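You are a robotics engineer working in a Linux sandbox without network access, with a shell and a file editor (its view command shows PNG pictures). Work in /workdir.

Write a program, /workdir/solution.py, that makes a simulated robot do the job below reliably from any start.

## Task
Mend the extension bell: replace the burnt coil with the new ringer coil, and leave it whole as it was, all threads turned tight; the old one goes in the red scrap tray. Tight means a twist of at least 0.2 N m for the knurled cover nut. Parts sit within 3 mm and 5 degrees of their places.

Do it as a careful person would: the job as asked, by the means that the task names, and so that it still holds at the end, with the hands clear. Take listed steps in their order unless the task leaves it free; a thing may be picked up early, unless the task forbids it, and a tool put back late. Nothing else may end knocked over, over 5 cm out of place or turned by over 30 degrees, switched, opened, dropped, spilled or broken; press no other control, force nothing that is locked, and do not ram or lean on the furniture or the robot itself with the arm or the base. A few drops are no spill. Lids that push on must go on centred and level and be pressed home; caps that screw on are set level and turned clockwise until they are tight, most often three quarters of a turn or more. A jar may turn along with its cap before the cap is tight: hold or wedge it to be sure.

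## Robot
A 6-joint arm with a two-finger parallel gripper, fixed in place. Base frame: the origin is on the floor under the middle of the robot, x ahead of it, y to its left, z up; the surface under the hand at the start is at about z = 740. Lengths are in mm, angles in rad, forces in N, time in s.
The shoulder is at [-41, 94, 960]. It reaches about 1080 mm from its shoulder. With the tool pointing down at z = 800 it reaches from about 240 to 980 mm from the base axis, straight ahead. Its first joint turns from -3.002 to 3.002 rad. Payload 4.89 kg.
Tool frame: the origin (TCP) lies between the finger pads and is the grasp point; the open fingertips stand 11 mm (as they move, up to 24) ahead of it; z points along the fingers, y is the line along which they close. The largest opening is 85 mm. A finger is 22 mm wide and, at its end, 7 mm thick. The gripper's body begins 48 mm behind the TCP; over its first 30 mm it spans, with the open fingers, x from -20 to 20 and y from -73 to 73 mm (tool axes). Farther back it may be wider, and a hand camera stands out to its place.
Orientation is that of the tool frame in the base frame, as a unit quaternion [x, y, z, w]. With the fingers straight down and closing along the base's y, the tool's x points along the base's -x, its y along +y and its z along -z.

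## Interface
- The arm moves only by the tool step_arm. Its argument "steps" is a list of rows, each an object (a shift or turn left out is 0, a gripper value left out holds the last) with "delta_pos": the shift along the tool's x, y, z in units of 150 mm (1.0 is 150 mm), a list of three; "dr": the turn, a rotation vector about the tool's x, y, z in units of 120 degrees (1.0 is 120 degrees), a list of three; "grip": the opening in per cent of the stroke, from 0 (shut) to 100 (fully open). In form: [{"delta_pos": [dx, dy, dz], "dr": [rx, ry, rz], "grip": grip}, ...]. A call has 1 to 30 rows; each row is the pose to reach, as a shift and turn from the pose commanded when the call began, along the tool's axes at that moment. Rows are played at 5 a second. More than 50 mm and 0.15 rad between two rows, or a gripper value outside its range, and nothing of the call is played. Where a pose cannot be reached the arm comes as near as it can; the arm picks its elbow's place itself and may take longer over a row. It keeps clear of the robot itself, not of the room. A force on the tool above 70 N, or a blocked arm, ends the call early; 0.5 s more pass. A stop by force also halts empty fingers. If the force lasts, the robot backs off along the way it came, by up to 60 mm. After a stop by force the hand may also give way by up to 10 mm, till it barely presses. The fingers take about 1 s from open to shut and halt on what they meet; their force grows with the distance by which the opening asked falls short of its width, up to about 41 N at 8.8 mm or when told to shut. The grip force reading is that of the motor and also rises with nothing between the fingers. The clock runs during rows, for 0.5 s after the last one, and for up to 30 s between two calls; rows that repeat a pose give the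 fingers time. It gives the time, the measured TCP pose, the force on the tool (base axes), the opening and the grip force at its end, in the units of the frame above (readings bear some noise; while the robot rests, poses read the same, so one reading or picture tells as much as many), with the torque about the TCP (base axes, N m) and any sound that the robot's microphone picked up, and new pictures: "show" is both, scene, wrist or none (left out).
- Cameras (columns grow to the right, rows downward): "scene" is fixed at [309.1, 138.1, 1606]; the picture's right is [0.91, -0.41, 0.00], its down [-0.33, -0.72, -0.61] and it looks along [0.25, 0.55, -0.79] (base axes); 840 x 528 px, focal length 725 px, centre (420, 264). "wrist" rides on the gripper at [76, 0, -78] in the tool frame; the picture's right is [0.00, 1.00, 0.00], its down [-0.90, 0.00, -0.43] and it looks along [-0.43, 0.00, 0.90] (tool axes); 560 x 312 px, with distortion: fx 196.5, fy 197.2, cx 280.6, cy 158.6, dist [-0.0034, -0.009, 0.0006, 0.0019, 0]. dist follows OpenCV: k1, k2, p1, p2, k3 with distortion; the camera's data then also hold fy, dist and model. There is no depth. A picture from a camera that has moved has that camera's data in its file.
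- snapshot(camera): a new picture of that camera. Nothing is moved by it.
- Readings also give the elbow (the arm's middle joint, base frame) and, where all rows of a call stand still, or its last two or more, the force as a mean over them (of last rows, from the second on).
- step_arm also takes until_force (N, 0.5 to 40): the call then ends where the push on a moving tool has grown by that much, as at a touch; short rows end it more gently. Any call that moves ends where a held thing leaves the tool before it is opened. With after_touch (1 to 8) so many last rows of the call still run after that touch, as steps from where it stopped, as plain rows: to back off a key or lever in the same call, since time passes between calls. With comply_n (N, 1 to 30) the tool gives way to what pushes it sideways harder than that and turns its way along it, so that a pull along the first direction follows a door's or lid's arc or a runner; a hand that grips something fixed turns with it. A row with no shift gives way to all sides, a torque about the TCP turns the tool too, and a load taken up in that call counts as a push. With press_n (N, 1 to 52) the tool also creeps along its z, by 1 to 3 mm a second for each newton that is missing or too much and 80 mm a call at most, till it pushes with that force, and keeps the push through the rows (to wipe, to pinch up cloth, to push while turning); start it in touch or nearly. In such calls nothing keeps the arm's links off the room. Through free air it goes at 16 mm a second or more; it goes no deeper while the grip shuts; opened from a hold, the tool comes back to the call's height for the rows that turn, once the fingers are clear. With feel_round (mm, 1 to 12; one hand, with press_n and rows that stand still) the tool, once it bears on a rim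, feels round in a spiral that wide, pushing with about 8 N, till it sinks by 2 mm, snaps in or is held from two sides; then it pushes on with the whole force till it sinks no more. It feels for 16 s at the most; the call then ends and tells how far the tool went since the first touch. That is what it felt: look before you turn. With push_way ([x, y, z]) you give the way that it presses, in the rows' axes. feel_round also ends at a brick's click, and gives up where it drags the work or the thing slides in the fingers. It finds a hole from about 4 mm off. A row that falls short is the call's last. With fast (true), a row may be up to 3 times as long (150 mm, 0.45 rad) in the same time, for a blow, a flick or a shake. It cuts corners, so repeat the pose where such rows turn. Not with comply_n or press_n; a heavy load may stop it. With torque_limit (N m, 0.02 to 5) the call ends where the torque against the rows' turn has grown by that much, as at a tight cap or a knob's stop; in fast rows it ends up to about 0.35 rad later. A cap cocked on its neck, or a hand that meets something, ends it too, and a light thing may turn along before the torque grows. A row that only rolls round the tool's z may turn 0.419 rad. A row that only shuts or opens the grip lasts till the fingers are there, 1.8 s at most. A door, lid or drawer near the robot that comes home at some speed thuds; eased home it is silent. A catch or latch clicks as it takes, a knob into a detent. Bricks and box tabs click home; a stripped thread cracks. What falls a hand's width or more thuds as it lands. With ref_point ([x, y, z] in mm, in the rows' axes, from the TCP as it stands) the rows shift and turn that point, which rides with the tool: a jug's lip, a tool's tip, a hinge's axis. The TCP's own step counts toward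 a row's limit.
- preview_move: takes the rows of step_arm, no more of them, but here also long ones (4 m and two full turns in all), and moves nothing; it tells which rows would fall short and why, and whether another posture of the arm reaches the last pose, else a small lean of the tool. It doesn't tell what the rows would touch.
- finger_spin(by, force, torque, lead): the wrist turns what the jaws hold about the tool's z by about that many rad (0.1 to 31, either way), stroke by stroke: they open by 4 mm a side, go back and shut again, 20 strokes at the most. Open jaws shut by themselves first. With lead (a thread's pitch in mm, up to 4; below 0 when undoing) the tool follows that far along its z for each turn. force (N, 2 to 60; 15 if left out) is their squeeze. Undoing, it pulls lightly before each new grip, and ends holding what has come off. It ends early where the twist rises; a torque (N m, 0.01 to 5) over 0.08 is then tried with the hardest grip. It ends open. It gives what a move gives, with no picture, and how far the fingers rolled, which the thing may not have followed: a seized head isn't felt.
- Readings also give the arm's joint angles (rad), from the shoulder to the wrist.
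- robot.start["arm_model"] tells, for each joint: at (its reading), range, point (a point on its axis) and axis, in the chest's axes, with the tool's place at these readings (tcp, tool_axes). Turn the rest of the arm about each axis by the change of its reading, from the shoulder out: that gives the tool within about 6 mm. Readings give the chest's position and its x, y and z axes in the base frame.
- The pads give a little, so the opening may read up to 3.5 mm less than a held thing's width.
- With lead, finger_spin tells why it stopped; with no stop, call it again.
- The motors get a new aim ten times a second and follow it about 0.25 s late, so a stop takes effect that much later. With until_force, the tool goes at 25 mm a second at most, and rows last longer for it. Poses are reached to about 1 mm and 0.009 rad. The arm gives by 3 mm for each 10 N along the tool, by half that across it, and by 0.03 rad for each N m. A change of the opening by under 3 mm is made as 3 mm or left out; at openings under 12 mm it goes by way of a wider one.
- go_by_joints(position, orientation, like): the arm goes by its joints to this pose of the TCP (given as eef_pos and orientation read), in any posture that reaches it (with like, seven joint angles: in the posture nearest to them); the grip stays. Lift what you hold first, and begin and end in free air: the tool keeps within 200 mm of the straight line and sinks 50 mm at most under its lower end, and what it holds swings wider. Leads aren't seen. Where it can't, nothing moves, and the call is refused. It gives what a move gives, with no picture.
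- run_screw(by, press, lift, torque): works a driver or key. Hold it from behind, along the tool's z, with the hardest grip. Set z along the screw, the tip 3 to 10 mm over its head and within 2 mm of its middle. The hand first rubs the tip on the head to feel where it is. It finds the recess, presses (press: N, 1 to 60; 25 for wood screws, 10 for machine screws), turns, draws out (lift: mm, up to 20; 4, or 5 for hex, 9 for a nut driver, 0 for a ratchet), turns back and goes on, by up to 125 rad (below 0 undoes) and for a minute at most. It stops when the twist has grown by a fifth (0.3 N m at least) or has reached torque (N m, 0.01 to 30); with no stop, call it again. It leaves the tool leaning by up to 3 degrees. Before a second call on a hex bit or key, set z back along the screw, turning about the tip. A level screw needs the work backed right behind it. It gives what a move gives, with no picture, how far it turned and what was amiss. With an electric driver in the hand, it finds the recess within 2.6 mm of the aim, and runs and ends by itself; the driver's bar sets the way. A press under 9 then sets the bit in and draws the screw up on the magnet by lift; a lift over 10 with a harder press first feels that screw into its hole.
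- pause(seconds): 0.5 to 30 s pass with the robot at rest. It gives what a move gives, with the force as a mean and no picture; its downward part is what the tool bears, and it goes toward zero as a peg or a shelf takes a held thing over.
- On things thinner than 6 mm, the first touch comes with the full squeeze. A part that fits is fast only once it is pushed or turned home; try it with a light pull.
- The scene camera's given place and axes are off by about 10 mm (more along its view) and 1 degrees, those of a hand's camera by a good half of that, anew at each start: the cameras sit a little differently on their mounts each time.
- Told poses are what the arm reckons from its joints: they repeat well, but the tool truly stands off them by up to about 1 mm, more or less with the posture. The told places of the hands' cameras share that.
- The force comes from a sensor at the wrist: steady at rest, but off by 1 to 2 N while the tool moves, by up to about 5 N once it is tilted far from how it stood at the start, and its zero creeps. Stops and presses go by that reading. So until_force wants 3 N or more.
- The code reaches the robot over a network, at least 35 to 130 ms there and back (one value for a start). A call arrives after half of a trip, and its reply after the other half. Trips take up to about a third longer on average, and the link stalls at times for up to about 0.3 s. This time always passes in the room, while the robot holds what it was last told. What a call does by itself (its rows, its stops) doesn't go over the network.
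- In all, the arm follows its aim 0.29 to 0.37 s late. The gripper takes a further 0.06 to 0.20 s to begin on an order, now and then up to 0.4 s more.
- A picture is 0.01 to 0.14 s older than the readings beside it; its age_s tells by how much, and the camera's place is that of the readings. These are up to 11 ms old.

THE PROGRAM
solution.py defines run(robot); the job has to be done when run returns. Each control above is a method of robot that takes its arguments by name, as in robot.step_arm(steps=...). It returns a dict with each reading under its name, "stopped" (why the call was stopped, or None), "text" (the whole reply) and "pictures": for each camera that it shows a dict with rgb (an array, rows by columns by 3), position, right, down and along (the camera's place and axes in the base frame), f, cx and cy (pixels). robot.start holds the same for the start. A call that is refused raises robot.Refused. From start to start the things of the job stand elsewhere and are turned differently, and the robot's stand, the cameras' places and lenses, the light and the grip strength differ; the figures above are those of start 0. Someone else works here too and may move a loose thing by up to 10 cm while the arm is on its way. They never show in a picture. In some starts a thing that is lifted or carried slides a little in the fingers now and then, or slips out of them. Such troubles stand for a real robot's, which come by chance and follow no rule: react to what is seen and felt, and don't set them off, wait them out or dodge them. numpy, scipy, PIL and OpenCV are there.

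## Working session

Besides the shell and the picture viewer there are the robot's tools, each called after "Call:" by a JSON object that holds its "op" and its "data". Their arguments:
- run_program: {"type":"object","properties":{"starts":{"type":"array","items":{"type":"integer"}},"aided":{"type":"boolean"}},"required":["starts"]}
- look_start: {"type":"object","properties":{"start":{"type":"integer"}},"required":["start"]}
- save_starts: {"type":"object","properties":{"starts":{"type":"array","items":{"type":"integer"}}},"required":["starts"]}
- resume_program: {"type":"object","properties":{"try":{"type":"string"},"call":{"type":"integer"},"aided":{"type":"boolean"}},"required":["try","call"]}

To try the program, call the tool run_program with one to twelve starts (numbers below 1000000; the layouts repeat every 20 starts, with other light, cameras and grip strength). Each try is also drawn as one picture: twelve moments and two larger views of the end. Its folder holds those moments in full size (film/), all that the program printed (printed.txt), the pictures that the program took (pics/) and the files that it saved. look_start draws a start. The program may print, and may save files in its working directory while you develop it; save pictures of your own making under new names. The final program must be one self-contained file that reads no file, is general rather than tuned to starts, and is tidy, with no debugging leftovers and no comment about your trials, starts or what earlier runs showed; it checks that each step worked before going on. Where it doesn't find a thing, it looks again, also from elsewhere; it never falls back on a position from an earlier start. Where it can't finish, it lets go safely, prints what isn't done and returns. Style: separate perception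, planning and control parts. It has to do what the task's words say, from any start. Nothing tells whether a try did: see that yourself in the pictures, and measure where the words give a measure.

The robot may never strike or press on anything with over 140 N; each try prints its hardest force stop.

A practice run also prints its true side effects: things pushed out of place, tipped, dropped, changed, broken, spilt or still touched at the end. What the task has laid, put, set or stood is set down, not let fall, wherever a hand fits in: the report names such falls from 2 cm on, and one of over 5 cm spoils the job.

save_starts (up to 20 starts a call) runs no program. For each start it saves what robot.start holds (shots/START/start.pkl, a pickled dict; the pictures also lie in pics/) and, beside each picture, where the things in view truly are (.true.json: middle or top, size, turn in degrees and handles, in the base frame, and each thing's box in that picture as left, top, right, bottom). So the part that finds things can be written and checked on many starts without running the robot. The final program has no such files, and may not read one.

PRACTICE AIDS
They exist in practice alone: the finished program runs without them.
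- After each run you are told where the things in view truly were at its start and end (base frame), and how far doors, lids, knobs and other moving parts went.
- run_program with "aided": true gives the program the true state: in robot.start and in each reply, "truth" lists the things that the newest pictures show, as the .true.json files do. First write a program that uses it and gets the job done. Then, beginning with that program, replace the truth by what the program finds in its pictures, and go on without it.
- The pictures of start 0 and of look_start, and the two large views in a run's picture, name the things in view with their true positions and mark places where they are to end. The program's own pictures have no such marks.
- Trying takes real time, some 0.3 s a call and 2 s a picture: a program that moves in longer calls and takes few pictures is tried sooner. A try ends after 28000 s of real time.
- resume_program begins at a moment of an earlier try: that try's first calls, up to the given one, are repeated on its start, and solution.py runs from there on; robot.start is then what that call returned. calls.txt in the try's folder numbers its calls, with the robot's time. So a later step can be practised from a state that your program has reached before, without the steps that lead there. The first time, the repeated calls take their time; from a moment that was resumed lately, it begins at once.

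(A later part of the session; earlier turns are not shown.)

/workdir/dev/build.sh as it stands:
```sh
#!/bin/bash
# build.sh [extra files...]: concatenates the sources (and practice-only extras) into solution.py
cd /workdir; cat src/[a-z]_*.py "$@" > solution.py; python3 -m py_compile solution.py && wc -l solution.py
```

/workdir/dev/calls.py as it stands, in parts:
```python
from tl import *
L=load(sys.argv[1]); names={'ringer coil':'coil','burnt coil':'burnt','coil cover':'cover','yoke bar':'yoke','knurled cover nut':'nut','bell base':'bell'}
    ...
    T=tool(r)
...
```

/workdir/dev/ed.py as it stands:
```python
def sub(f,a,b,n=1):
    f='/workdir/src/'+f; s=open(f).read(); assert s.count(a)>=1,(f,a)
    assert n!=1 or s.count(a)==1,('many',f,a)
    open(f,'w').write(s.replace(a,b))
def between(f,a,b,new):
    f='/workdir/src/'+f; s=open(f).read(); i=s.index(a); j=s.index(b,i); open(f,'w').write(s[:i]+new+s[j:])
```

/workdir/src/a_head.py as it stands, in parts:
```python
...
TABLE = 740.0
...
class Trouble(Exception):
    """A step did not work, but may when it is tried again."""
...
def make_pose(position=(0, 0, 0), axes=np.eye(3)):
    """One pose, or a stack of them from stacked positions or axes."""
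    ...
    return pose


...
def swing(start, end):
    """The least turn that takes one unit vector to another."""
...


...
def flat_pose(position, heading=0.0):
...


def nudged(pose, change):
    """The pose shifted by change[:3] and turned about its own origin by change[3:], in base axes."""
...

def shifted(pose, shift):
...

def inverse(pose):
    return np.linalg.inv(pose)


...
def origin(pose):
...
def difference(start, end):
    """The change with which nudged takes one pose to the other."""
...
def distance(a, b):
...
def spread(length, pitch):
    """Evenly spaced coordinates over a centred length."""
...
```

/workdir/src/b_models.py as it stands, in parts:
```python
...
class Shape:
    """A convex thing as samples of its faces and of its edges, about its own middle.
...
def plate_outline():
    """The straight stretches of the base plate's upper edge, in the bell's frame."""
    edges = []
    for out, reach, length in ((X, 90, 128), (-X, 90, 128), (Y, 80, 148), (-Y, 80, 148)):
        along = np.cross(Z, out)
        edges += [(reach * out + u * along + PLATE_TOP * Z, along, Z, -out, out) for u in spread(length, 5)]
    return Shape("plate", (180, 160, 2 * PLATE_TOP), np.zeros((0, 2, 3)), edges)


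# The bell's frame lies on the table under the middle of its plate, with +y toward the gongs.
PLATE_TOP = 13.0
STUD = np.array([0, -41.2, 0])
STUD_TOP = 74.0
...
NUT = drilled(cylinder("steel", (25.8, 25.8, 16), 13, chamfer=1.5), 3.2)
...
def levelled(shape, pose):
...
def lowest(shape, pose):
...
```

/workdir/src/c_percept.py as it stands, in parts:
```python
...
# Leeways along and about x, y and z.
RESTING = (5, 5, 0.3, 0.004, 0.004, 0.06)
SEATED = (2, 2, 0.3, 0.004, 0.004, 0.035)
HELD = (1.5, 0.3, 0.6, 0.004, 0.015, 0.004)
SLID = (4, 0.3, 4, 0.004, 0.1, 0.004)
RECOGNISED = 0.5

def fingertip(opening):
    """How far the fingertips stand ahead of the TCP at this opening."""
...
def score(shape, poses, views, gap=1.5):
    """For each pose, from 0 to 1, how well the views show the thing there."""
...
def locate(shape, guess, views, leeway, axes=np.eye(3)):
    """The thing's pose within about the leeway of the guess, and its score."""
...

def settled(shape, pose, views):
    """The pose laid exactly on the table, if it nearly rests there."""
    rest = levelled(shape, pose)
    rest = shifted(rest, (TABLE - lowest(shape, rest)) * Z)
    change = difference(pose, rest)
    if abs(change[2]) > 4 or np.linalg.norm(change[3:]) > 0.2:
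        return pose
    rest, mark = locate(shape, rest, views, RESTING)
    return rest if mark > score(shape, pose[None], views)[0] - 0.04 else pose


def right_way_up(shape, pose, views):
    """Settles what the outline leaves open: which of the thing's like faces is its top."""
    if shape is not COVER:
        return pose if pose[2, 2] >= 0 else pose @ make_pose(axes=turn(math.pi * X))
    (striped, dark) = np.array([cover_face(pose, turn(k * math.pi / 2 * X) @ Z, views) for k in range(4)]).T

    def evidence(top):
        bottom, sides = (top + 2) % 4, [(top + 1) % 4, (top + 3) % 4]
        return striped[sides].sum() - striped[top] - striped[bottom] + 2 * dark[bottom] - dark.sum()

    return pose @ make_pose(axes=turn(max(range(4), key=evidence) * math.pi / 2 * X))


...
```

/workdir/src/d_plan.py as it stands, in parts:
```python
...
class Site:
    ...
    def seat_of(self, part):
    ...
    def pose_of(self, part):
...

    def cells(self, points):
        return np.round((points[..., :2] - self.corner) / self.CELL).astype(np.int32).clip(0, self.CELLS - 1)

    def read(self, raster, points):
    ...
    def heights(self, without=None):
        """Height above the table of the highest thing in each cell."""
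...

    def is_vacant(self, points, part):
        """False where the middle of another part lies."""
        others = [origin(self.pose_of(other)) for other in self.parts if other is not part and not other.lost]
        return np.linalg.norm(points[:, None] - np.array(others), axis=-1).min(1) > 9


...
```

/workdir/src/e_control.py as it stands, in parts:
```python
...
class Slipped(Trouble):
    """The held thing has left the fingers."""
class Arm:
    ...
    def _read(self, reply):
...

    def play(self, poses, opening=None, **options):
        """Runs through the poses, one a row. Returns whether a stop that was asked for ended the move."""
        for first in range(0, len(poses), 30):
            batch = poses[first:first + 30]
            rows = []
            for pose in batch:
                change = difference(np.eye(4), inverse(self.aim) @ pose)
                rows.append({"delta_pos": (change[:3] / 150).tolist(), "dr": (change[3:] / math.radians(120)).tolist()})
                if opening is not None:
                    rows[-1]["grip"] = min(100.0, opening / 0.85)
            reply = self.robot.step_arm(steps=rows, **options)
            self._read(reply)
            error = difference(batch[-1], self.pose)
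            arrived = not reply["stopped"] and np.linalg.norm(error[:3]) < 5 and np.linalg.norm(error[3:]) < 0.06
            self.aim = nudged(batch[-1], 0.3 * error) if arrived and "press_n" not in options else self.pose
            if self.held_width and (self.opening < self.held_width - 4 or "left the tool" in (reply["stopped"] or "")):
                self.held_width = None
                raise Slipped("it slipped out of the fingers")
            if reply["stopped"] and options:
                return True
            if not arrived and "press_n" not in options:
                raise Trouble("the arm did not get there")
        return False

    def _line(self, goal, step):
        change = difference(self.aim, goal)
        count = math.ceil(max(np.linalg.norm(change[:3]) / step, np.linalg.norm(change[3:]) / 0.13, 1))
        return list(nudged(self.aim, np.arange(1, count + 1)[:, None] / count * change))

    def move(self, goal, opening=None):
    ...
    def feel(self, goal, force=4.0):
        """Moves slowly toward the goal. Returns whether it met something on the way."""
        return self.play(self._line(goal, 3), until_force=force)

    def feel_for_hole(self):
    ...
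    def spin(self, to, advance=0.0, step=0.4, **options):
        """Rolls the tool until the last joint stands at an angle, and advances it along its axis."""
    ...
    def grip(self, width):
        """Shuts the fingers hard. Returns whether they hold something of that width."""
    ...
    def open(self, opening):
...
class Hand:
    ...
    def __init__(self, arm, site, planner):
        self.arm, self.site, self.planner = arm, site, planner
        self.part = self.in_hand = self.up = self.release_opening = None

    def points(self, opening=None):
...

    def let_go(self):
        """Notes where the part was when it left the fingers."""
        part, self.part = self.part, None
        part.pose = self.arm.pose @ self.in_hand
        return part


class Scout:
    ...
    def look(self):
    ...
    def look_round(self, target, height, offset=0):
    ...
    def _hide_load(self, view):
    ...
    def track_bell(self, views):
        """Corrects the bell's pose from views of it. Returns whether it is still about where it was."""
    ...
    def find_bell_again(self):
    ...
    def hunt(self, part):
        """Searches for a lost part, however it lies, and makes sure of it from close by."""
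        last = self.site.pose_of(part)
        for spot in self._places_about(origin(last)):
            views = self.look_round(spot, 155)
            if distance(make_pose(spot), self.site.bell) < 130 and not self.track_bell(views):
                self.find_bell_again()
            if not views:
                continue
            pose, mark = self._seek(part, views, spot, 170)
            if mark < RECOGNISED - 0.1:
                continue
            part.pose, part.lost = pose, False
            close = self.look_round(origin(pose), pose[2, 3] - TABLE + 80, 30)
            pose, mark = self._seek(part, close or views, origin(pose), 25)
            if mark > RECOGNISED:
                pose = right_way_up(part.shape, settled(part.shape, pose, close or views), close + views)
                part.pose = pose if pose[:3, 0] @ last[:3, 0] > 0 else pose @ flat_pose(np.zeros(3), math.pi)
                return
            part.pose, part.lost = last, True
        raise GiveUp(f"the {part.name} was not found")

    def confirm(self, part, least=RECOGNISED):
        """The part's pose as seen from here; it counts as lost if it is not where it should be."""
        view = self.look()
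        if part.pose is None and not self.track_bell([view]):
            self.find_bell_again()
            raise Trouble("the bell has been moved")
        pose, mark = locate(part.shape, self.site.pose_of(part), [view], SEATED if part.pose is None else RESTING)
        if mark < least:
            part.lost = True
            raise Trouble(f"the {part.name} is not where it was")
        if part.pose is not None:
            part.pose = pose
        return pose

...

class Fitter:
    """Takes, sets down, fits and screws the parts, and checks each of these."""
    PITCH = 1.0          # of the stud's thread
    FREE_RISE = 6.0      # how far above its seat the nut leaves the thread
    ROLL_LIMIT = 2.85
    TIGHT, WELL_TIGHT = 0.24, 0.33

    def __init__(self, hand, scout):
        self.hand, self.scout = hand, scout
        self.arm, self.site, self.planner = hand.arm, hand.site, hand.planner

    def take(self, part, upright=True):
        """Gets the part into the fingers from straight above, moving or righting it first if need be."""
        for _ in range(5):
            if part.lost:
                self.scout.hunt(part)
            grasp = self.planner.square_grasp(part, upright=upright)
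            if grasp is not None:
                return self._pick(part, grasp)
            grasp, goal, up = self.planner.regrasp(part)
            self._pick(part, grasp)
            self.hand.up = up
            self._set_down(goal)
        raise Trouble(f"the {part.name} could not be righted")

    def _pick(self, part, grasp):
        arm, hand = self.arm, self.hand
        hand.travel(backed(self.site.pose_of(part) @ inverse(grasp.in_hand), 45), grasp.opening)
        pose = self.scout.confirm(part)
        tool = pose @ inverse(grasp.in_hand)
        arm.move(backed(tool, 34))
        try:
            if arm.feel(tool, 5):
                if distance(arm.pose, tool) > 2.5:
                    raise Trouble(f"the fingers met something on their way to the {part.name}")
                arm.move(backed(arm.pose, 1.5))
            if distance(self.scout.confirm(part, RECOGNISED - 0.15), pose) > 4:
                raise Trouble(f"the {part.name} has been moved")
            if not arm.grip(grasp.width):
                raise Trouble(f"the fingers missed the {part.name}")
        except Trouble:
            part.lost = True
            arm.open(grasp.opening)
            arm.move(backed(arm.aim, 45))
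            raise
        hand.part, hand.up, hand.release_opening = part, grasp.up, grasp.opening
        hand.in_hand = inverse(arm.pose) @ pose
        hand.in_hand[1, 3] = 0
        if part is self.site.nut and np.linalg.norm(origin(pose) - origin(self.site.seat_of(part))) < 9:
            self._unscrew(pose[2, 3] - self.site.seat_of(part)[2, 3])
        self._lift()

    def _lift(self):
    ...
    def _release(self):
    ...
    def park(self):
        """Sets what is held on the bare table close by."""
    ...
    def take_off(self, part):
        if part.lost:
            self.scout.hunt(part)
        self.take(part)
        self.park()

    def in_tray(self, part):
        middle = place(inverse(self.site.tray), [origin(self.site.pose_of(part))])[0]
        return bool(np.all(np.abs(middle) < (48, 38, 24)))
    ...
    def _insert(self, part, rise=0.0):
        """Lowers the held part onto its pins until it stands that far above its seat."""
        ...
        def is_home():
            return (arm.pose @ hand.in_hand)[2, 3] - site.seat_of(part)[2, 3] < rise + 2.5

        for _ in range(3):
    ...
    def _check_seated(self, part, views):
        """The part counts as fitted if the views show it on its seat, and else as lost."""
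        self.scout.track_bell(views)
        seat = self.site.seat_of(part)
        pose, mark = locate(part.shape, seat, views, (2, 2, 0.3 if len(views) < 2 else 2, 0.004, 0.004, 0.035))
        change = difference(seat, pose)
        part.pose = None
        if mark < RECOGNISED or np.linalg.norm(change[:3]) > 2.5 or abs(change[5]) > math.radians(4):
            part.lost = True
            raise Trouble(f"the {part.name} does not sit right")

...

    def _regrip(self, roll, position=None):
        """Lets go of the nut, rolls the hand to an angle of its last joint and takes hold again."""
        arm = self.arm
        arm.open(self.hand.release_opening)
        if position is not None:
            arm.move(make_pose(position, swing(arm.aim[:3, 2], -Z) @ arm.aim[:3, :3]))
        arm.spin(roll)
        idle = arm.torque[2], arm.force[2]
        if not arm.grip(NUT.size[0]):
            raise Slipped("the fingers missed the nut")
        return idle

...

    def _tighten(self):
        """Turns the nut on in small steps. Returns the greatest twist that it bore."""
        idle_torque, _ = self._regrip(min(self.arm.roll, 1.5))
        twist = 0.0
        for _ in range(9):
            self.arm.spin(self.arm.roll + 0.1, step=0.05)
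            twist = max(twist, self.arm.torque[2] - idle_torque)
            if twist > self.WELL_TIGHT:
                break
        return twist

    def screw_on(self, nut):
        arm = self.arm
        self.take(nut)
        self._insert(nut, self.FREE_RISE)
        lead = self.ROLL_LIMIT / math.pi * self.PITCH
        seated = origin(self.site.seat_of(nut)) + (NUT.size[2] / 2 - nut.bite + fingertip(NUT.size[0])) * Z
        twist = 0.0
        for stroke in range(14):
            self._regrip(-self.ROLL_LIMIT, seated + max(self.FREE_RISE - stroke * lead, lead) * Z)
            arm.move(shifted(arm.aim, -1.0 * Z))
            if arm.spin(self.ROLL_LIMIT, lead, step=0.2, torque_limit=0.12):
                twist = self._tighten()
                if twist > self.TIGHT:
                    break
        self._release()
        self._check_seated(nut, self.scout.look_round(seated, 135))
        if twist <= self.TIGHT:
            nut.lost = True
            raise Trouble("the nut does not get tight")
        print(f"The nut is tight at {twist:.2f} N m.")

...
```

```bash
cd /workdir/dev && cat > e1.py <<'E'
from ed import *
sub('b_models.py','''        edges += [(reach * out + u * along + PLATE_TOP * Z, along, Z, -out, out) for u in spread(length, 5)]
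    return Shape("plate", (180, 160, 2 * PLATE_TOP), np.zeros((0, 2, 3)), edges)''',
'''        edges += [(reach * out + u * along + PLATE_RIM * Z, along, Z, -out, out) for u in spread(length, 5)]
    return Shape("plate", (180, 160, 2 * PLATE_RIM), np.zeros((0, 2, 3)), edges)''')
sub('b_models.py','''PLATE_TOP = 13.0
STUD = np.array([0, -41.2, 0])''','''PLATE_TOP, PLATE_RIM = 13.0, 12.0
STUD = np.array([0, -41.0, 0])''')
sub('c_percept.py','''RESTING = (5, 5, 0.3, 0.004, 0.004, 0.06)
SEATED = (2, 2, 0.3, 0.004, 0.004, 0.035)
HELD = (1.5, 0.3, 0.6, 0.004, 0.015, 0.004)
SLID = (4, 0.3, 4, 0.004, 0.1, 0.004)
''','''RESTING = (5, 5, 0.01, 1e-4, 1e-4, 0.06)
SEATED = (2, 2, 0.01, 1e-4, 1e-4, 0.035)
HELD = (1, 0.3, 0.01, 1e-4, 1e-4, 1e-4)
SLID = (4, 0.3, 4, 1e-4, 0.1, 1e-4)
''')
between('c_percept.py','def settled(','def right_way_up','''def settled(shape, pose, views, support):
    """The pose laid exactly on a support of that height, if it nearly rests there."""
    rest = levelled(shape, pose)
    rest = shifted(rest, (support - lowest(shape, rest)) * Z)
    change = difference(pose, rest)
    if abs(change[2]) > 4 or np.linalg.norm(change[3:]) > 0.2:
        return pose
    rest, mark = locate(shape, rest, views, RESTING)
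    return rest if mark > score(shape, pose[None], views)[0] - 0.04 else pose


''')

# ---- arm
between('e_control.py','    def play(self','    def _line(','''    def _row(self, pose, opening):
        change = difference(np.eye(4), inverse(self.aim) @ pose)
        row = {"delta_pos": (change[:3] / 150).tolist(), "dr": (change[3:] / math.radians(120)).tolist()}
        return row if opening is None else {**row, "grip": min(100.0, opening / 0.85)}

    def play(self, poses, opening=None, **options):
        """Runs through the poses, one a row. Returns whether a stop that was asked for ended the move."""
        for first in range(0, len(poses), 30):
            batch = poses[first:first + 30]
            reply = self.robot.step_arm(steps=[self._row(pose, opening) for pose in batch], **options)
            self._read(reply)
            error = difference(batch[-1], self.pose)
            arrived = not reply["stopped"] and np.linalg.norm(error[:3]) < 6 and np.linalg.norm(error[3:]) < 0.06
            # Rows are relative, so in free air the aim is kept from drifting off the measured pose.
            drift = 0.25 * error * (np.linalg.norm(self.force) < 2.5)
            self.aim = nudged(batch[-1], drift) if arrived and "press_n" not in options else self.pose
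            if self.held_width and (self.opening < self.held_width - 4 or "left the tool" in (reply["stopped"] or "")):
                self.held_width = None
                raise Slipped("it slipped out of the fingers")
            if reply["stopped"] and options:
                return True
            if not arrived and "press_n" not in options:
                raise Trouble("the arm did not get there")
        return False

''')
sub('e_control.py','''        return self.play(self._line(goal, 3), until_force=force)
''','''        start, way = self.aim, difference(self.aim, goal)
        if not self.play(self._line(goal, 3), until_force=force):
            return False
        share = (origin(self.pose) - origin(start)) @ way[:3] / (way[:3] @ way[:3] + 1e-6)
        self.aim = nudged(start, np.clip(share, 0, 1) * way)
        return True
''')

# ---- hand / scout
sub('e_control.py','''        self.part = self.in_hand = self.up = self.release_opening = None
''','''        self.part = self.in_hand = self.as_taken = self.up = self.release_opening = None
''')
sub('e_control.py','''    def let_go(self):''','''    def hold(self, part, pose, grasp):
        """Notes that the fingers have shut on the part, which lay at that pose."""
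        self.part, self.up, self.release_opening = part, grasp.up, grasp.opening
        self.in_hand = self.as_taken = inverse(self.arm.pose) @ pose
        self.in_hand[1, 3] = 0

    def let_go(self):''')
sub('e_control.py','''                pose = right_way_up(part.shape, settled(part.shape, pose, close or views), close + views)
                part.pose = pose if pose[:3, 0] @ last[:3, 0] > 0 else pose @ flat_pose(np.zeros(3), math.pi)
                return
''','''                pose = settled(part.shape, pose, close or views, self.site.support_under(pose, part))
                pose = right_way_up(part.shape, pose, close + views)
                self.site.put(part, pose if pose[:3, 0] @ last[:3, 0] > 0 else half_turned(pose))
                return
''')
between('e_control.py','    def confirm(self','\n\nclass Fitter','''    def confirm(self, part):
        """The part's pose as seen from here; it counts as lost if it is not where it should be."""
        view, on_pins = self.look(), self.site.rise_of(part) is not None
        if on_pins and not self.track_bell([view]):
            self.find_bell_again()
            raise Trouble("the bell has been moved")
        pose, mark = locate(part.shape, self.site.pose_of(part), [view], SEATED if on_pins else RESTING)
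        if mark < RECOGNISED:
            part.lost = True
            raise Trouble(f"the {part.name} is not where it was")
        if not on_pins:
            part.pose = pose
        return self.site.pose_of(part)

    def between_fingers(self, part, expected):
        """Whether the part is still to be seen at that pose, now that the fingers are round it."""
        pose, mark = locate(part.shape, expected, [self.look()], RESTING)
        return mark > RECOGNISED - 0.15 and distance(pose, expected) < 4

    def check_load(self):
        """Measures how the part sits in the fingers. Returns the view with the part left out."""
        hand, view, tool = self.hand, self.look(), self.arm.pose
        (pose, mark), (slid, slid_mark) = (locate(hand.part.shape, tool @ hand.as_taken, [view], leeway, tool[:3, :3])
                                           for leeway in (HELD, SLID))
        if slid_mark > mark + 0.08:
            pose, mark = slid, slid_mark
        if mark > RECOGNISED - 0.05:
            hand.in_hand = inverse(tool) @ pose
        self._hide_load(view)
        return view
''')

# ---- fitter
sub('e_control.py','''            if distance(self.scout.confirm(part, RECOGNISED - 0.15), pose) > 4:
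''','''            if not self.scout.between_fingers(part, pose):
''')
between('e_control.py','        hand.part, hand.up, hand.release_opening = part','        self._lift()','''        hand.hold(part, pose, grasp)
        if part is self.site.nut and self.site.rise_of(part) is not None:
            self._unscrew(self.site.rise_of(part))
''')
sub('e_control.py','''        if part.lost:
            self.scout.hunt(part)
        self.take(part)
        self.park()''','''        self.take(part)
        self.park()''')
sub('e_control.py','''< rise + 2.5
''','''< rise + (3 if rise else 4.5)
''')
sub('e_control.py','''(2, 2, 0.3 if len(views) < 2 else 2, 0.004, 0.004, 0.035))''','''SEATED if len(views) < 2 else (2, 2, 2, *SEATED[3:]))''')
sub('e_control.py','''        self.take(part)
        self._insert(part)
        self._release()
        self._check_seated(part, [self.scout.look()])
''','''        if part.lost:
            self.scout.hunt(part)
        if part.pose is not None:
            self.take(part)
            self._insert(part)
            self._release()
            self._check_seated(part, [self.scout.look()])
''')
between('e_control.py','    def _regrip(','    def _tighten(','''    def _regrip(self, roll, rise):
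        """Lets go of the nut, rolls the hand to an angle of its last joint and takes hold again,
        for a nut that stands that far above its seat. Returns the twist that the free hand reads."""
        arm, nut = self.arm, self.site.nut
        height = rise + NUT.size[2] / 2 - nut.bite + fingertip(NUT.size[0])
        arm.open(self.hand.release_opening)
        arm.move(make_pose(origin(self.site.seat_of(nut)) + height * Z, swing(arm.aim[:3, 2], -Z) @ arm.aim[:3, :3]))
        arm.spin(roll)
        idle = arm.torque[2]
        if not arm.grip(NUT.size[0]):
            raise Slipped("the fingers missed the nut")
        return idle

    def _comes_up(self):
        """Whether what is held follows a light pull."""
        start, height = self.arm.aim, self.arm.pose[2, 3]
        self.arm.move(shifted(start, 3 * Z))
        if self.arm.pose[2, 3] > height + 1.5:
            return True
        self.arm.move(start)
        return False

    def _unscrew(self, rise):
        """Turns the held nut, which stands that far above its seat, until it is free of the thread."""
        for _ in range(16):
            turns = (self.arm.roll + self.ROLL_LIMIT) / (2 * math.pi)
            lead = np.clip(self.FREE_RISE + 0.7 - rise, 0, turns * self.PITCH)
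            self.arm.spin(-self.ROLL_LIMIT, -lead)
            rise += lead
            if rise > self.FREE_RISE - 0.5 and self._comes_up():
                return
            self._regrip(self.ROLL_LIMIT, rise)
        self._release().lost = True
        raise Trouble("the nut does not come off")

''')
sub('e_control.py','''        idle_torque, _ = self._regrip(min(self.arm.roll, 1.5))
        twist = 0.0
''','''        idle, twist = self._regrip(min(self.arm.roll, 1.5), 0.0), 0.0
''')
sub('e_control.py','''self.arm.torque[2] - idle_torque)''','''self.arm.torque[2] - idle)''')
sub('e_control.py','''        seated = origin(self.site.seat_of(nut)) + (NUT.size[2] / 2 - nut.bite + fingertip(NUT.size[0])) * Z
''','')
sub('e_control.py','''seated + max(self.FREE_RISE - stroke * lead, lead) * Z)''','''max(self.FREE_RISE - stroke * lead, lead))''')
sub('e_control.py','''self.scout.look_round(seated, 135))''','''self.scout.look_round(origin(self.site.seat_of(nut)), 135))''')

# ---- site
sub('d_plan.py','''    def cells(self, points):''','''    def put(self, part, pose):
        """Notes where a part was seen. One that is on its pins stands exactly over its seat."""
        seat = self.seat_of(part)
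        change = min((difference(seat, way) for way in (pose, half_turned(pose))), key=lambda way: abs(way[5]))
        askew = math.acos(min(pose[2, 2], 1)) > 0.25 or abs(change[5]) > 0.07 and not part.shape.is_round
        part.pose = pose
        if not askew and np.linalg.norm(change[:2]) < 3 and -3 < change[2] < (10 if part is self.nut else 2.5):
            part.pose = shifted(seat, change[2] * Z) if change[2] > 2.5 else None

    def rise_of(self, part):
        """How far above its seat a part stands on its pins; None if it is not on them."""
        offset = origin(self.pose_of(part)) - origin(self.seat_of(part))
        return offset[2] if np.linalg.norm(offset[:2]) < 3 and offset[2] < 10 else None

    def cells(self, points):''')
sub('d_plan.py','''    def is_vacant(''','''    def support_under(self, pose, part):
        return TABLE + self.read(self.heights(part) * (self.foreign == 0), origin(pose))

    def is_vacant(''')
sub('a_head.py','''def inverse(pose):''','''def half_turned(pose):
    return pose @ flat_pose(np.zeros(3), math.pi)


def inverse(pose):''')
E
python3 e1.py && ./build.sh dev/rec.py
```

```text
1821 solution.py
```

```bash
cd /workdir/dev && cat > e2.py <<'E'
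from ed import *
between('d_plan.py','    def put(self','    def cells(','''    def rise_of(self, part):
        """How far above its seat a part stands on its pins; None if it is not on them."""
        offset = origin(self.pose_of(part)) - origin(self.seat_of(part))
        return offset[2] if np.linalg.norm(offset[:2]) < 3 and abs(offset[2]) < 10 else None

    def put(self, part, pose):
        """Notes where a part was seen. One that is squarely on its pins stands exactly over its seat."""
        part.pose = pose
        rise, seat = self.rise_of(part), self.seat_of(part)
        aligned = part.shape.is_round or abs(pose[:3, 0] @ seat[:3, 1]) < math.sin(math.radians(4))
        if rise is not None and (part is self.nut or aligned and pose[2, 2] > 0.97):
            part.pose = shifted(seat, rise * Z) if rise > 2.5 else None

''')
E
python3 e2.py && ./build.sh dev/rec.py
```

```text
1820 solution.py
```

Call:
{"op": "run_program", "data": {"starts": [0,1,3,5,6,7,15], "aided": true}}

```text
start 0: the program ran to its end; ended at 502 s after 271 calls; force stops 0; side effects: none; picture: runs/011_start0/film.png
truly, at the start (base frame, mm): bell base middle [584.0, 681.0, 777.0], turned -130.0 degrees; ringer coil middle [405.0, 729.0, 756.0], turned 148.0 degrees; coil cover middle [552.0, 707.0, 777.0], turned -130.0 degrees; knurled cover nut middle [552.0, 707.0, 810.0], turned -130.0 degrees; red scrap tray top [635.0, 435.0, 744.0], turned -93.0 degrees
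truly, at the end (base frame, mm): bell base middle [584.0, 681.0, 777.0], turned -129.0 degrees; coil cover middle [552.0, 707.0, 777.0], turned -129.0 degrees; knurled cover nut middle [552.0, 707.0, 810.0], turned 147.0 degrees; burnt coil middle [636.0, 435.0, 760.0], turned -129.0 degrees; red scrap tray top [635.0, 435.0, 744.0], turned -93.0 degrees; bell leaflet middle [863.0, 638.0, 873.0], turned -91.0 degrees; scrap tray middle [635.0, 435.0, 752.0], turned -93.0 degrees
c 270 t 497.3  The nut is tight at 0.34 N m.
c 270 t 497.3  The bell is mended.

start 1: the program ran to its end; ended at 490 s after 275 calls; force stops 0; side effects: none; picture: runs/011_start1/film.png
truly, at the start (base frame, mm): bell base middle [467.0, 508.0, 777.0], turned -125.0 degrees; ringer coil middle [727.0, 458.0, 756.0], turned 26.0 degrees; coil cover middle [434.0, 532.0, 777.0], turned -125.0 degrees; knurled cover nut middle [434.0, 532.0, 810.0], turned -125.0 degrees; red scrap tray top [685.0, 335.0, 744.0], turned -93.0 degrees
truly, at the end (base frame, mm): bell base middle [467.0, 508.0, 777.0], turned -125.0 degrees; coil cover middle [433.0, 532.0, 777.0], turned -125.0 degrees; knurled cover nut middle [434.0, 532.0, 810.0], turned -152.0 degrees; burnt coil middle [684.0, 333.0, 760.0], turned -124.0 degrees; red scrap tray top [685.0, 335.0, 744.0], turned -93.0 degrees; scrap tray middle [685.0, 335.0, 752.0], turned -93.0 degrees
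c 274 t 485.5  The nut is tight at 0.35 N m.
c 274 t 485.5  The bell is mended.

start 3: the program ran to its end; ended at 650 s after 364 calls; force stops 0; side effects: none; picture: runs/011_start3/film.png
truly, at the start (base frame, mm): bell base middle [730.0, 572.0, 777.0], turned -78.0 degrees; ringer coil middle [673.0, 712.0, 756.0], turned 126.0 degrees; coil cover middle [690.0, 564.0, 777.0], turned -78.0 degrees; knurled cover nut middle [690.0, 564.0, 810.0], turned -78.0 degrees; red scrap tray top [735.0, 285.0, 744.0], turned -93.0 degrees; case cover middle [685.0, 20.0, 778.0], turned -88.0 degrees; scrap tray middle [735.0, 285.0, 752.0], turned -93.0 degrees
truly, at the end (base frame, mm): bell base middle [730.0, 572.0, 777.0], turned -78.0 degrees; coil cover middle [690.0, 563.0, 777.0], turned -78.0 degrees; knurled cover nut middle [690.0, 563.0, 810.0], turned -103.0 degrees; burnt coil middle [735.0, 284.0, 760.0], turned -77.0 degrees; red scrap tray top [735.0, 285.0, 744.0], turned -93.0 degrees; bell leaflet middle [965.0, 572.0, 873.0], turned -95.0 degrees; scrap tray middle [735.0, 285.0, 752.0], turned -93.0 degrees
c 120 t 204.2  Trouble: it slipped out of the fingers.
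c 196 t 339.5  Trouble: it slipped out of the fingers.
c 232 t 407.9  Trouble: it slipped out of the fingers.
c 363 t 645.4  The nut is tight at 0.38 N m.
c 363 t 645.4  The bell is mended.

start 5: the program ran to its end; ended at 516 s after 293 calls; force stops 0; side effects: none; picture: runs/011_start5/film.png
truly, at the start (base frame, mm): bell base middle [657.0, 481.0, 777.0], turned -122.0 degrees; ringer coil middle [656.0, 662.0, 756.0], turned 29.0 degrees; coil cover middle [623.0, 503.0, 777.0], turned -122.0 degrees; knurled cover nut middle [623.0, 503.0, 810.0], turned -122.0 degrees; red scrap tray top [685.0, 235.0, 744.0], turned -93.0 degrees
truly, at the end (base frame, mm): bell base middle [657.0, 481.0, 777.0], turned -122.0 degrees; coil cover middle [623.0, 503.0, 777.0], turned -122.0 degrees; knurled cover nut middle [622.0, 503.0, 810.0], turned -148.0 degrees; burnt coil middle [685.0, 234.0, 760.0], turned -122.0 degrees; red scrap tray top [685.0, 235.0, 744.0], turned -93.0 degrees; bell leaflet middle [905.0, 507.0, 873.0], turned -88.0 degrees; scrap tray middle [685.0, 235.0, 752.0], turned -93.0 degrees
c 160 t 275.4  Trouble: the yoke bar is not where it was.
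c 292 t 512.0  The nut is tight at 0.42 N m.
c 292 t 512.0  The bell is mended.

start 6: the program ran to its end; ended at 482 s after 276 calls; force stops 0; side effects: none; picture: runs/011_start6/film.png
truly, at the start (base frame, mm): bell base middle [513.0, 484.0, 777.0], turned -133.0 degrees; ringer coil middle [412.0, 658.0, 756.0], turned 83.0 degrees; coil cover middle [483.0, 512.0, 777.0], turned -133.0 degrees; knurled cover nut middle [483.0, 512.0, 810.0], turned -133.0 degrees; red scrap tray top [635.0, 285.0, 744.0], turned -93.0 degrees; case cover middle [585.0, 20.0, 778.0], turned -88.0 degrees; scrap tray middle [635.0, 285.0, 752.0], turned -93.0 degrees
truly, at the end (base frame, mm): bell base middle [513.0, 484.0, 777.0], turned -133.0 degrees; coil cover middle [483.0, 512.0, 777.0], turned -133.0 degrees; knurled cover nut middle [483.0, 512.0, 810.0], turned -160.0 degrees; burnt coil middle [635.0, 285.0, 760.0], turned -127.0 degrees; red scrap tray top [635.0, 285.0, 744.0], turned -93.0 degrees; scrap tray middle [635.0, 285.0, 752.0], turned -93.0 degrees; bell leaflet middle [847.0, 452.0, 873.0], turned -92.0 degrees
c 275 t 477.2  The nut is tight at 0.39 N m.
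c 275 t 477.2  The bell is mended.

start 7: the program ran to its end; ended at 479 s after 279 calls; force stops 0; side effects: none; picture: runs/011_start7/film.png
truly, at the start (base frame, mm): bell base middle [456.0, 727.0, 777.0], turned -86.0 degrees; ringer coil middle [575.0, 641.0, 756.0], turned -93.0 degrees; coil cover middle [415.0, 724.0, 777.0], turned -86.0 degrees; knurled cover nut middle [415.0, 724.0, 810.0], turned -86.0 degrees; red scrap tray top [635.0, 435.0, 744.0], turned -93.0 degrees; scrap tray middle [635.0, 435.0, 752.0], turned -93.0 degrees; case cover middle [585.0, 170.0, 778.0], turned -88.0 degrees
truly, at the end (base frame, mm): bell base middle [456.0, 727.0, 777.0], turned -86.0 degrees; coil cover middle [415.0, 725.0, 777.0], turned -86.0 degrees; knurled cover nut middle [415.0, 724.0, 810.0], turned -112.0 degrees; burnt coil middle [635.0, 434.0, 760.0], turned -86.0 degrees; red scrap tray top [635.0, 435.0, 744.0], turned -93.0 degrees; bell leaflet middle [767.0, 745.0, 873.0], turned -80.0 degrees; scrap tray middle [635.0, 435.0, 752.0], turned -93.0 degrees
c 278 t 474.3  The nut is tight at 0.43 N m.
c 278 t 474.3  The bell is mended.

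start 15: the program ran to its end; ended at 513 s after 279 calls; force stops 0; side effects: none; picture: runs/011_start15/film.png
truly, at the start (base frame, mm): bell base middle [508.0, 223.0, 777.0], turned -86.0 degrees; ringer coil middle [491.0, 495.0, 756.0], turned 146.0 degrees; coil cover middle [467.0, 220.0, 777.0], turned -86.0 degrees; knurled cover nut middle [467.0, 220.0, 810.0], turned -86.0 degrees; red scrap tray top [735.0, 135.0, 744.0], turned -93.0 degrees; case cover middle [685.0, -130.0, 778.0], turned -88.0 degrees; distribution case middle [680.0, -385.0, 789.0], turned -90.0 degrees; scrap tray middle [735.0, 135.0, 752.0], turned -93.0 degrees
truly, at the end (base frame, mm): bell base middle [506.0, 222.0, 777.0], turned -86.0 degrees; coil cover middle [465.0, 219.0, 777.0], turned -86.0 degrees; knurled cover nut middle [465.0, 219.0, 810.0], turned -125.0 degrees; burnt coil middle [735.0, 135.0, 760.0], turned -86.0 degrees; red scrap tray top [735.0, 135.0, 744.0], turned -93.0 degrees; scrap tray middle [735.0, 135.0, 752.0], turned -93.0 degrees
c 278 t 508.2  The nut is tight at 0.39 N m.
c 278 t 508.2  The bell is mended.
```

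```bash
cd /workdir/dev && for r in 011_start0 011_start15 011_start1; do echo $r; n=$(grep -n '_tighten' ../runs/$r/trace.txt | head -1 | sed -E 's/^[0-9]+:c *([0-9]+).*/\1/'); python3 calls.py $r $((n-4)) $((n+14)) nut | cut -c1-170; done; grep -c feel_for_hole ../runs/011*/trace.txt
```

```text
011_start0
252 step 1  [553.1, 708.4, 829.3] h29.5 t0.0 F [-0.3, -0.1, -1.2] M [-0.01, -0.04, -0.01] w 41.5   
253 step 1  [553.1, 708.1, 829.4] h29.5 t0.1 F [1.0, -0.8, -1.3] M [-0.15, -0.05, -0.01] w 25.5   
254 step 2  [553.1, 708.2, 829.4] h29.5 t0.1 F [0.7, -0.6, 1.7] M [0.01, 0.14, -0.04] w 25.5   
255 step 15 {'torqu': 0.12} [551.3, 707.0, 829.1] h-139.1 t0.2 F [-5.5, -4.7, 2.7] M [-0.21, 0.07, 0.04] w 25.2   
256 step 14 {'torqu': 0.12} [552.0, 707.4, 828.8] h170.8 t0.3 F [0.7, -0.4, 0.1] M [-0.04, -0.07, -0.17] w 25.2 row 7: the torque grew by the amount as  
257 step 1  [551.7, 707.4, 828.6] h171.6 t0.3 F [-0.2, -0.1, 0.0] M [0.0, -0.04, 0.0] w 42.5   
258 step 2  [552.1, 708.5, 828.5] h171.6 t0.3 F [0.5, -0.1, -0.8] M [0.0, 0.08, 0.0] w 42.5   
259 step 1  [552.1, 708.4, 828.7] h171.1 t0.3 F [0.1, -0.3, -1.2] M [0.04, 0.04, -0.02] w 42.5   
260 step 1  [552.0, 707.4, 828.8] h171.1 t0.1 F [-2.1, -4.7, 1.2] M [0.02, -0.1, 0.0] w 25.2   
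261 step 3  [552.1, 707.4, 828.8] h165.8 t0.2 F [-2.4, -4.9, -0.3] M [0.08, -0.07, 0.27] w 25.2   
262 step 3  [552.3, 707.4, 828.7] h160.4 t0.3 F [-1.3, -3.9, 0.2] M [-0.16, 0.14, 0.32] w 25.2   
263 step 1  [552.7, 708.2, 828.5] h159.5 t0.3 F [-0.5, -0.2, -1.0] M [0.0, -0.07, -0.01] w 42.5   
264 step 3  [552.6, 708.1, 874.0] h159.5 t0.3 F [0.6, 0.6, -0.3] M [-0.09, 0.11, -0.02] w 42.5   
265 step 7  [552.8, 708.4, 874.7] h121.0 t0.2 F [0.1, -0.5, -1.0] M [0.03, 0.02, -0.03] w 85.3   
266 snap  {'camer': 'wrist'} [552.8, 708.4, 874.7] h121.0 t0.2 F [0.1, -0.5, -1.0] M [0.03, 0.02, -0.03] w 85.3   [('nut', [552.0, 707.0, 810.0], 147.0, 0)]
267 step 17  [552.8, 708.3, 874.6] h-124.8 t0.1 F [-0.6, -0.2, -0.9] M [0.02, -0.08, -0.01] w 85.3   
268 snap  {'camer': 'wrist'} [552.8, 708.3, 874.6] h-124.8 t0.1 F [-0.6, -0.2, -0.9] M [0.02, -0.08, -0.01] w 85.3   [('nut', [552.0, 707.0, 810.0], 147.0, 0)]
269 step 17  [552.9, 708.2, 875.0] h-10.1 t0.2 F [-0.3, 0.2, -0.8] M [-0.03, -0.01, -0.01] w 85.3   
270 snap  {'camer': 'wrist'} [552.9, 708.2, 875.0] h-10.1 t0.2 F [-0.3, 0.2, -0.8] M [-0.03, -0.01, -0.01] w 85.3   [('nut', [552.0, 707.0, 810.0], 147.0, 0)]
011_start15
260 step 1  [467.0, 221.0, 829.2] h-4.9 t0.3 F [0.2, -0.9, 0.3] M [0.12, 0.02, -0.01] w 42.0   
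261 step 1  [467.1, 219.3, 829.4] h-4.8 t0.3 F [-0.1, -5.3, 1.1] M [-0.08, 0.04, 0.03] w 25.6   
262 step 2  [467.0, 219.3, 829.4] h-4.8 t0.3 F [0.2, -7.8, 3.4] M [0.01, 0.07, 0.04] w 25.6   
263 step 15 {'torqu': 0.12} [464.3, 219.1, 828.8] h-173.7 t0.4 F [-6.5, -6.8, 5.5] M [0.14, 0.35, 0.01] w 25.2   
264 step 14 {'torqu': 0.12} [464.5, 220.2, 828.8] h138.2 t0.2 F [1.3, -1.3, 0.3] M [0.07, 0.07, -0.23] w 25.2 row 6: the torque grew by the amount as  
265 step 1  [464.6, 220.2, 828.8] h139.0 t0.3 F [0.2, -1.5, 0.4] M [0.18, 0.0, -0.02] w 42.0   
266 step 2  [466.4, 221.0, 828.7] h139.0 t0.3 F [0.1, -1.7, 0.4] M [0.2, -0.01, -0.01] w 42.0   
267 step 1  [466.4, 221.0, 828.7] h138.5 t0.3 F [0.4, -1.6, 0.1] M [0.2, 0.04, -0.01] w 42.0   
268 step 1  [465.2, 219.7, 828.5] h138.6 t0.6 F [-7.5, -6.4, 4.3] M [0.09, 0.02, 0.02] w 25.2   
269 step 3  [465.2, 219.6, 828.5] h133.2 t0.5 F [-3.8, -4.5, 0.9] M [-0.04, 0.16, 0.3] w 25.2   
270 step 3  [465.4, 219.5, 828.5] h127.7 t0.4 F [-4.8, -5.0, 1.6] M [0.07, 0.03, 0.38] w 25.2   
271 step 1  [465.4, 219.5, 828.5] h127.7 t0.4 F [0.7, -0.3, 0.2] M [0.02, 0.08, -0.02] w 42.0   
272 step 3  [467.0, 220.6, 873.9] h126.8 t0.3 F [0.3, -0.6, -0.1] M [0.06, 0.01, -0.03] w 42.4   
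273 step 6  [467.3, 221.0, 874.5] h94.0 t0.1 F [0.3, -1.1, 0.1] M [0.13, 0.03, -0.01] w 85.2   
274 snap  {'camer': 'wrist'} [467.3, 221.0, 874.5] h94.0 t0.1 F [0.3, -1.1, 0.1] M [0.13, 0.03, -0.01] w 85.2   [('nut', [465.0, 219.0, 810.0], -125.0, 0)]
275 step 17  [467.3, 221.0, 874.6] h-151.4 t0.2 F [0.2, -1.0, 0.5] M [0.11, 0.01, -0.01] w 85.2   
276 snap  {'camer': 'wrist'} [467.3, 221.0, 874.6] h-151.4 t0.2 F [0.2, -1.0, 0.5] M [0.11, 0.01, -0.01] w 85.2   [('nut', [465.0, 219.0, 810.0], -125.0, 0)]
277 step 17  [467.0, 220.7, 874.5] h-36.8 t0.3 F [0.6, -0.8, 0.5] M [0.09, 0.06, -0.01] w 85.2   
278 snap  {'camer': 'wrist'} [467.0, 220.7, 874.5] h-36.8 t0.3 F [0.6, -0.8, 0.5] M [0.09, 0.06, -0.01] w 85.2   [('nut', [465.0, 219.0, 810.0], -125.0, 0)]
011_start1
256 step 1  [433.0, 532.2, 829.1] h26.1 t0.0 F [-0.1, -0.6, 0.6] M [0.11, -0.01, 0.0] w 42.2   
257 step 1  [433.1, 531.7, 829.3] h26.1 t0.0 F [1.0, -3.1, 0.7] M [0.17, 0.04, 0.0] w 25.5   
258 step 2  [433.0, 531.7, 829.3] h26.1 t0.1 F [1.8, -3.6, 3.1] M [0.05, -0.01, 0.02] w 25.5   
259 step 15 {'torqu': 0.12} [433.4, 532.0, 828.8] h-142.9 t0.3 F [2.1, -2.8, 3.3] M [0.16, 0.01, 0.03] w 25.5   
260 step 14 {'torqu': 0.12} [433.1, 532.0, 828.5] h171.7 t0.3 F [-0.4, -0.4, 1.1] M [0.13, 0.02, -0.2] w 25.1 row 6: the torque grew by the amount as  
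261 step 1  [433.1, 532.0, 828.5] h172.3 t0.3 F [-0.1, -0.4, 0.5] M [0.09, -0.01, 0.02] w 42.6   
262 step 2  [433.1, 532.0, 828.5] h172.3 t0.3 F [-0.3, -0.4, 0.7] M [0.1, -0.04, 0.01] w 42.6   
263 step 1  [433.8, 532.9, 828.9] h171.9 t0.3 F [-0.1, -0.2, 0.4] M [0.06, -0.02, 0.01] w 42.6   
264 step 1  [433.3, 532.1, 828.8] h171.9 t0.3 F [1.3, -0.2, 0.2] M [0.1, -0.11, -0.01] w 25.1   
265 step 2  [433.3, 532.1, 828.8] h166.6 t0.3 F [1.6, 0.8, 0.7] M [0.06, -0.05, 0.32] w 25.1   
266 step 3  [433.3, 532.1, 828.8] h161.0 t0.3 F [0.0, -0.6, 0.5] M [-0.05, 0.08, 0.36] w 25.1   
267 step 1  [433.3, 532.1, 828.8] h160.4 t0.4 F [0.0, -0.7, 0.1] M [0.13, -0.01, 0.02] w 42.6   
268 step 3  [433.4, 532.5, 873.9] h160.4 t0.4 F [-0.1, -0.7, 0.1] M [0.11, -0.01, 0.0] w 42.6   
269 step 7  [433.0, 532.6, 874.9] h120.3 t0.1 F [0.0, -0.5, 0.5] M [0.09, 0.0, 0.01] w 85.1   
270 snap  {'camer': 'wrist'} [433.0, 532.6, 874.9] h120.3 t0.1 F [0.0, -0.5, 0.5] M [0.09, 0.0, 0.01] w 85.1   [('nut', [434.0, 532.0, 810.0], -152.0, 0)]
271 step 17  [433.0, 532.8, 875.1] h-125.1 t0.1 F [-0.2, -0.5, 0.5] M [0.09, -0.01, 0.0] w 85.1   
272 snap  {'camer': 'wrist'} [433.0, 532.8, 875.1] h-125.1 t0.1 F [-0.2, -0.5, 0.5] M [0.09, -0.01, 0.0] w 85.1   [('nut', [434.0, 532.0, 810.0], -152.0, 0)]
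273 step 17  [432.9, 532.8, 875.2] h-10.7 t0.2 F [-0.3, -0.3, 0.5] M [0.05, -0.03, 0.0] w 85.1   
274 snap  {'camer': 'wrist'} [432.9, 532.8, 875.2] h-10.7 t0.2 F [-0.3, -0.3, 0.5] M [0.05, -0.03, 0.0] w 85.1   [('nut', [434.0, 532.0, 810.0], -152.0, 0)]
../runs/011_start0/trace.txt:0
../runs/011_start1/trace.txt:1
../runs/011_start15/trace.txt:1
../runs/011_start3/trace.txt:0
../runs/011_start5/trace.txt:0
../runs/011_start6/trace.txt:0
../runs/011_start7/trace.txt:0
```

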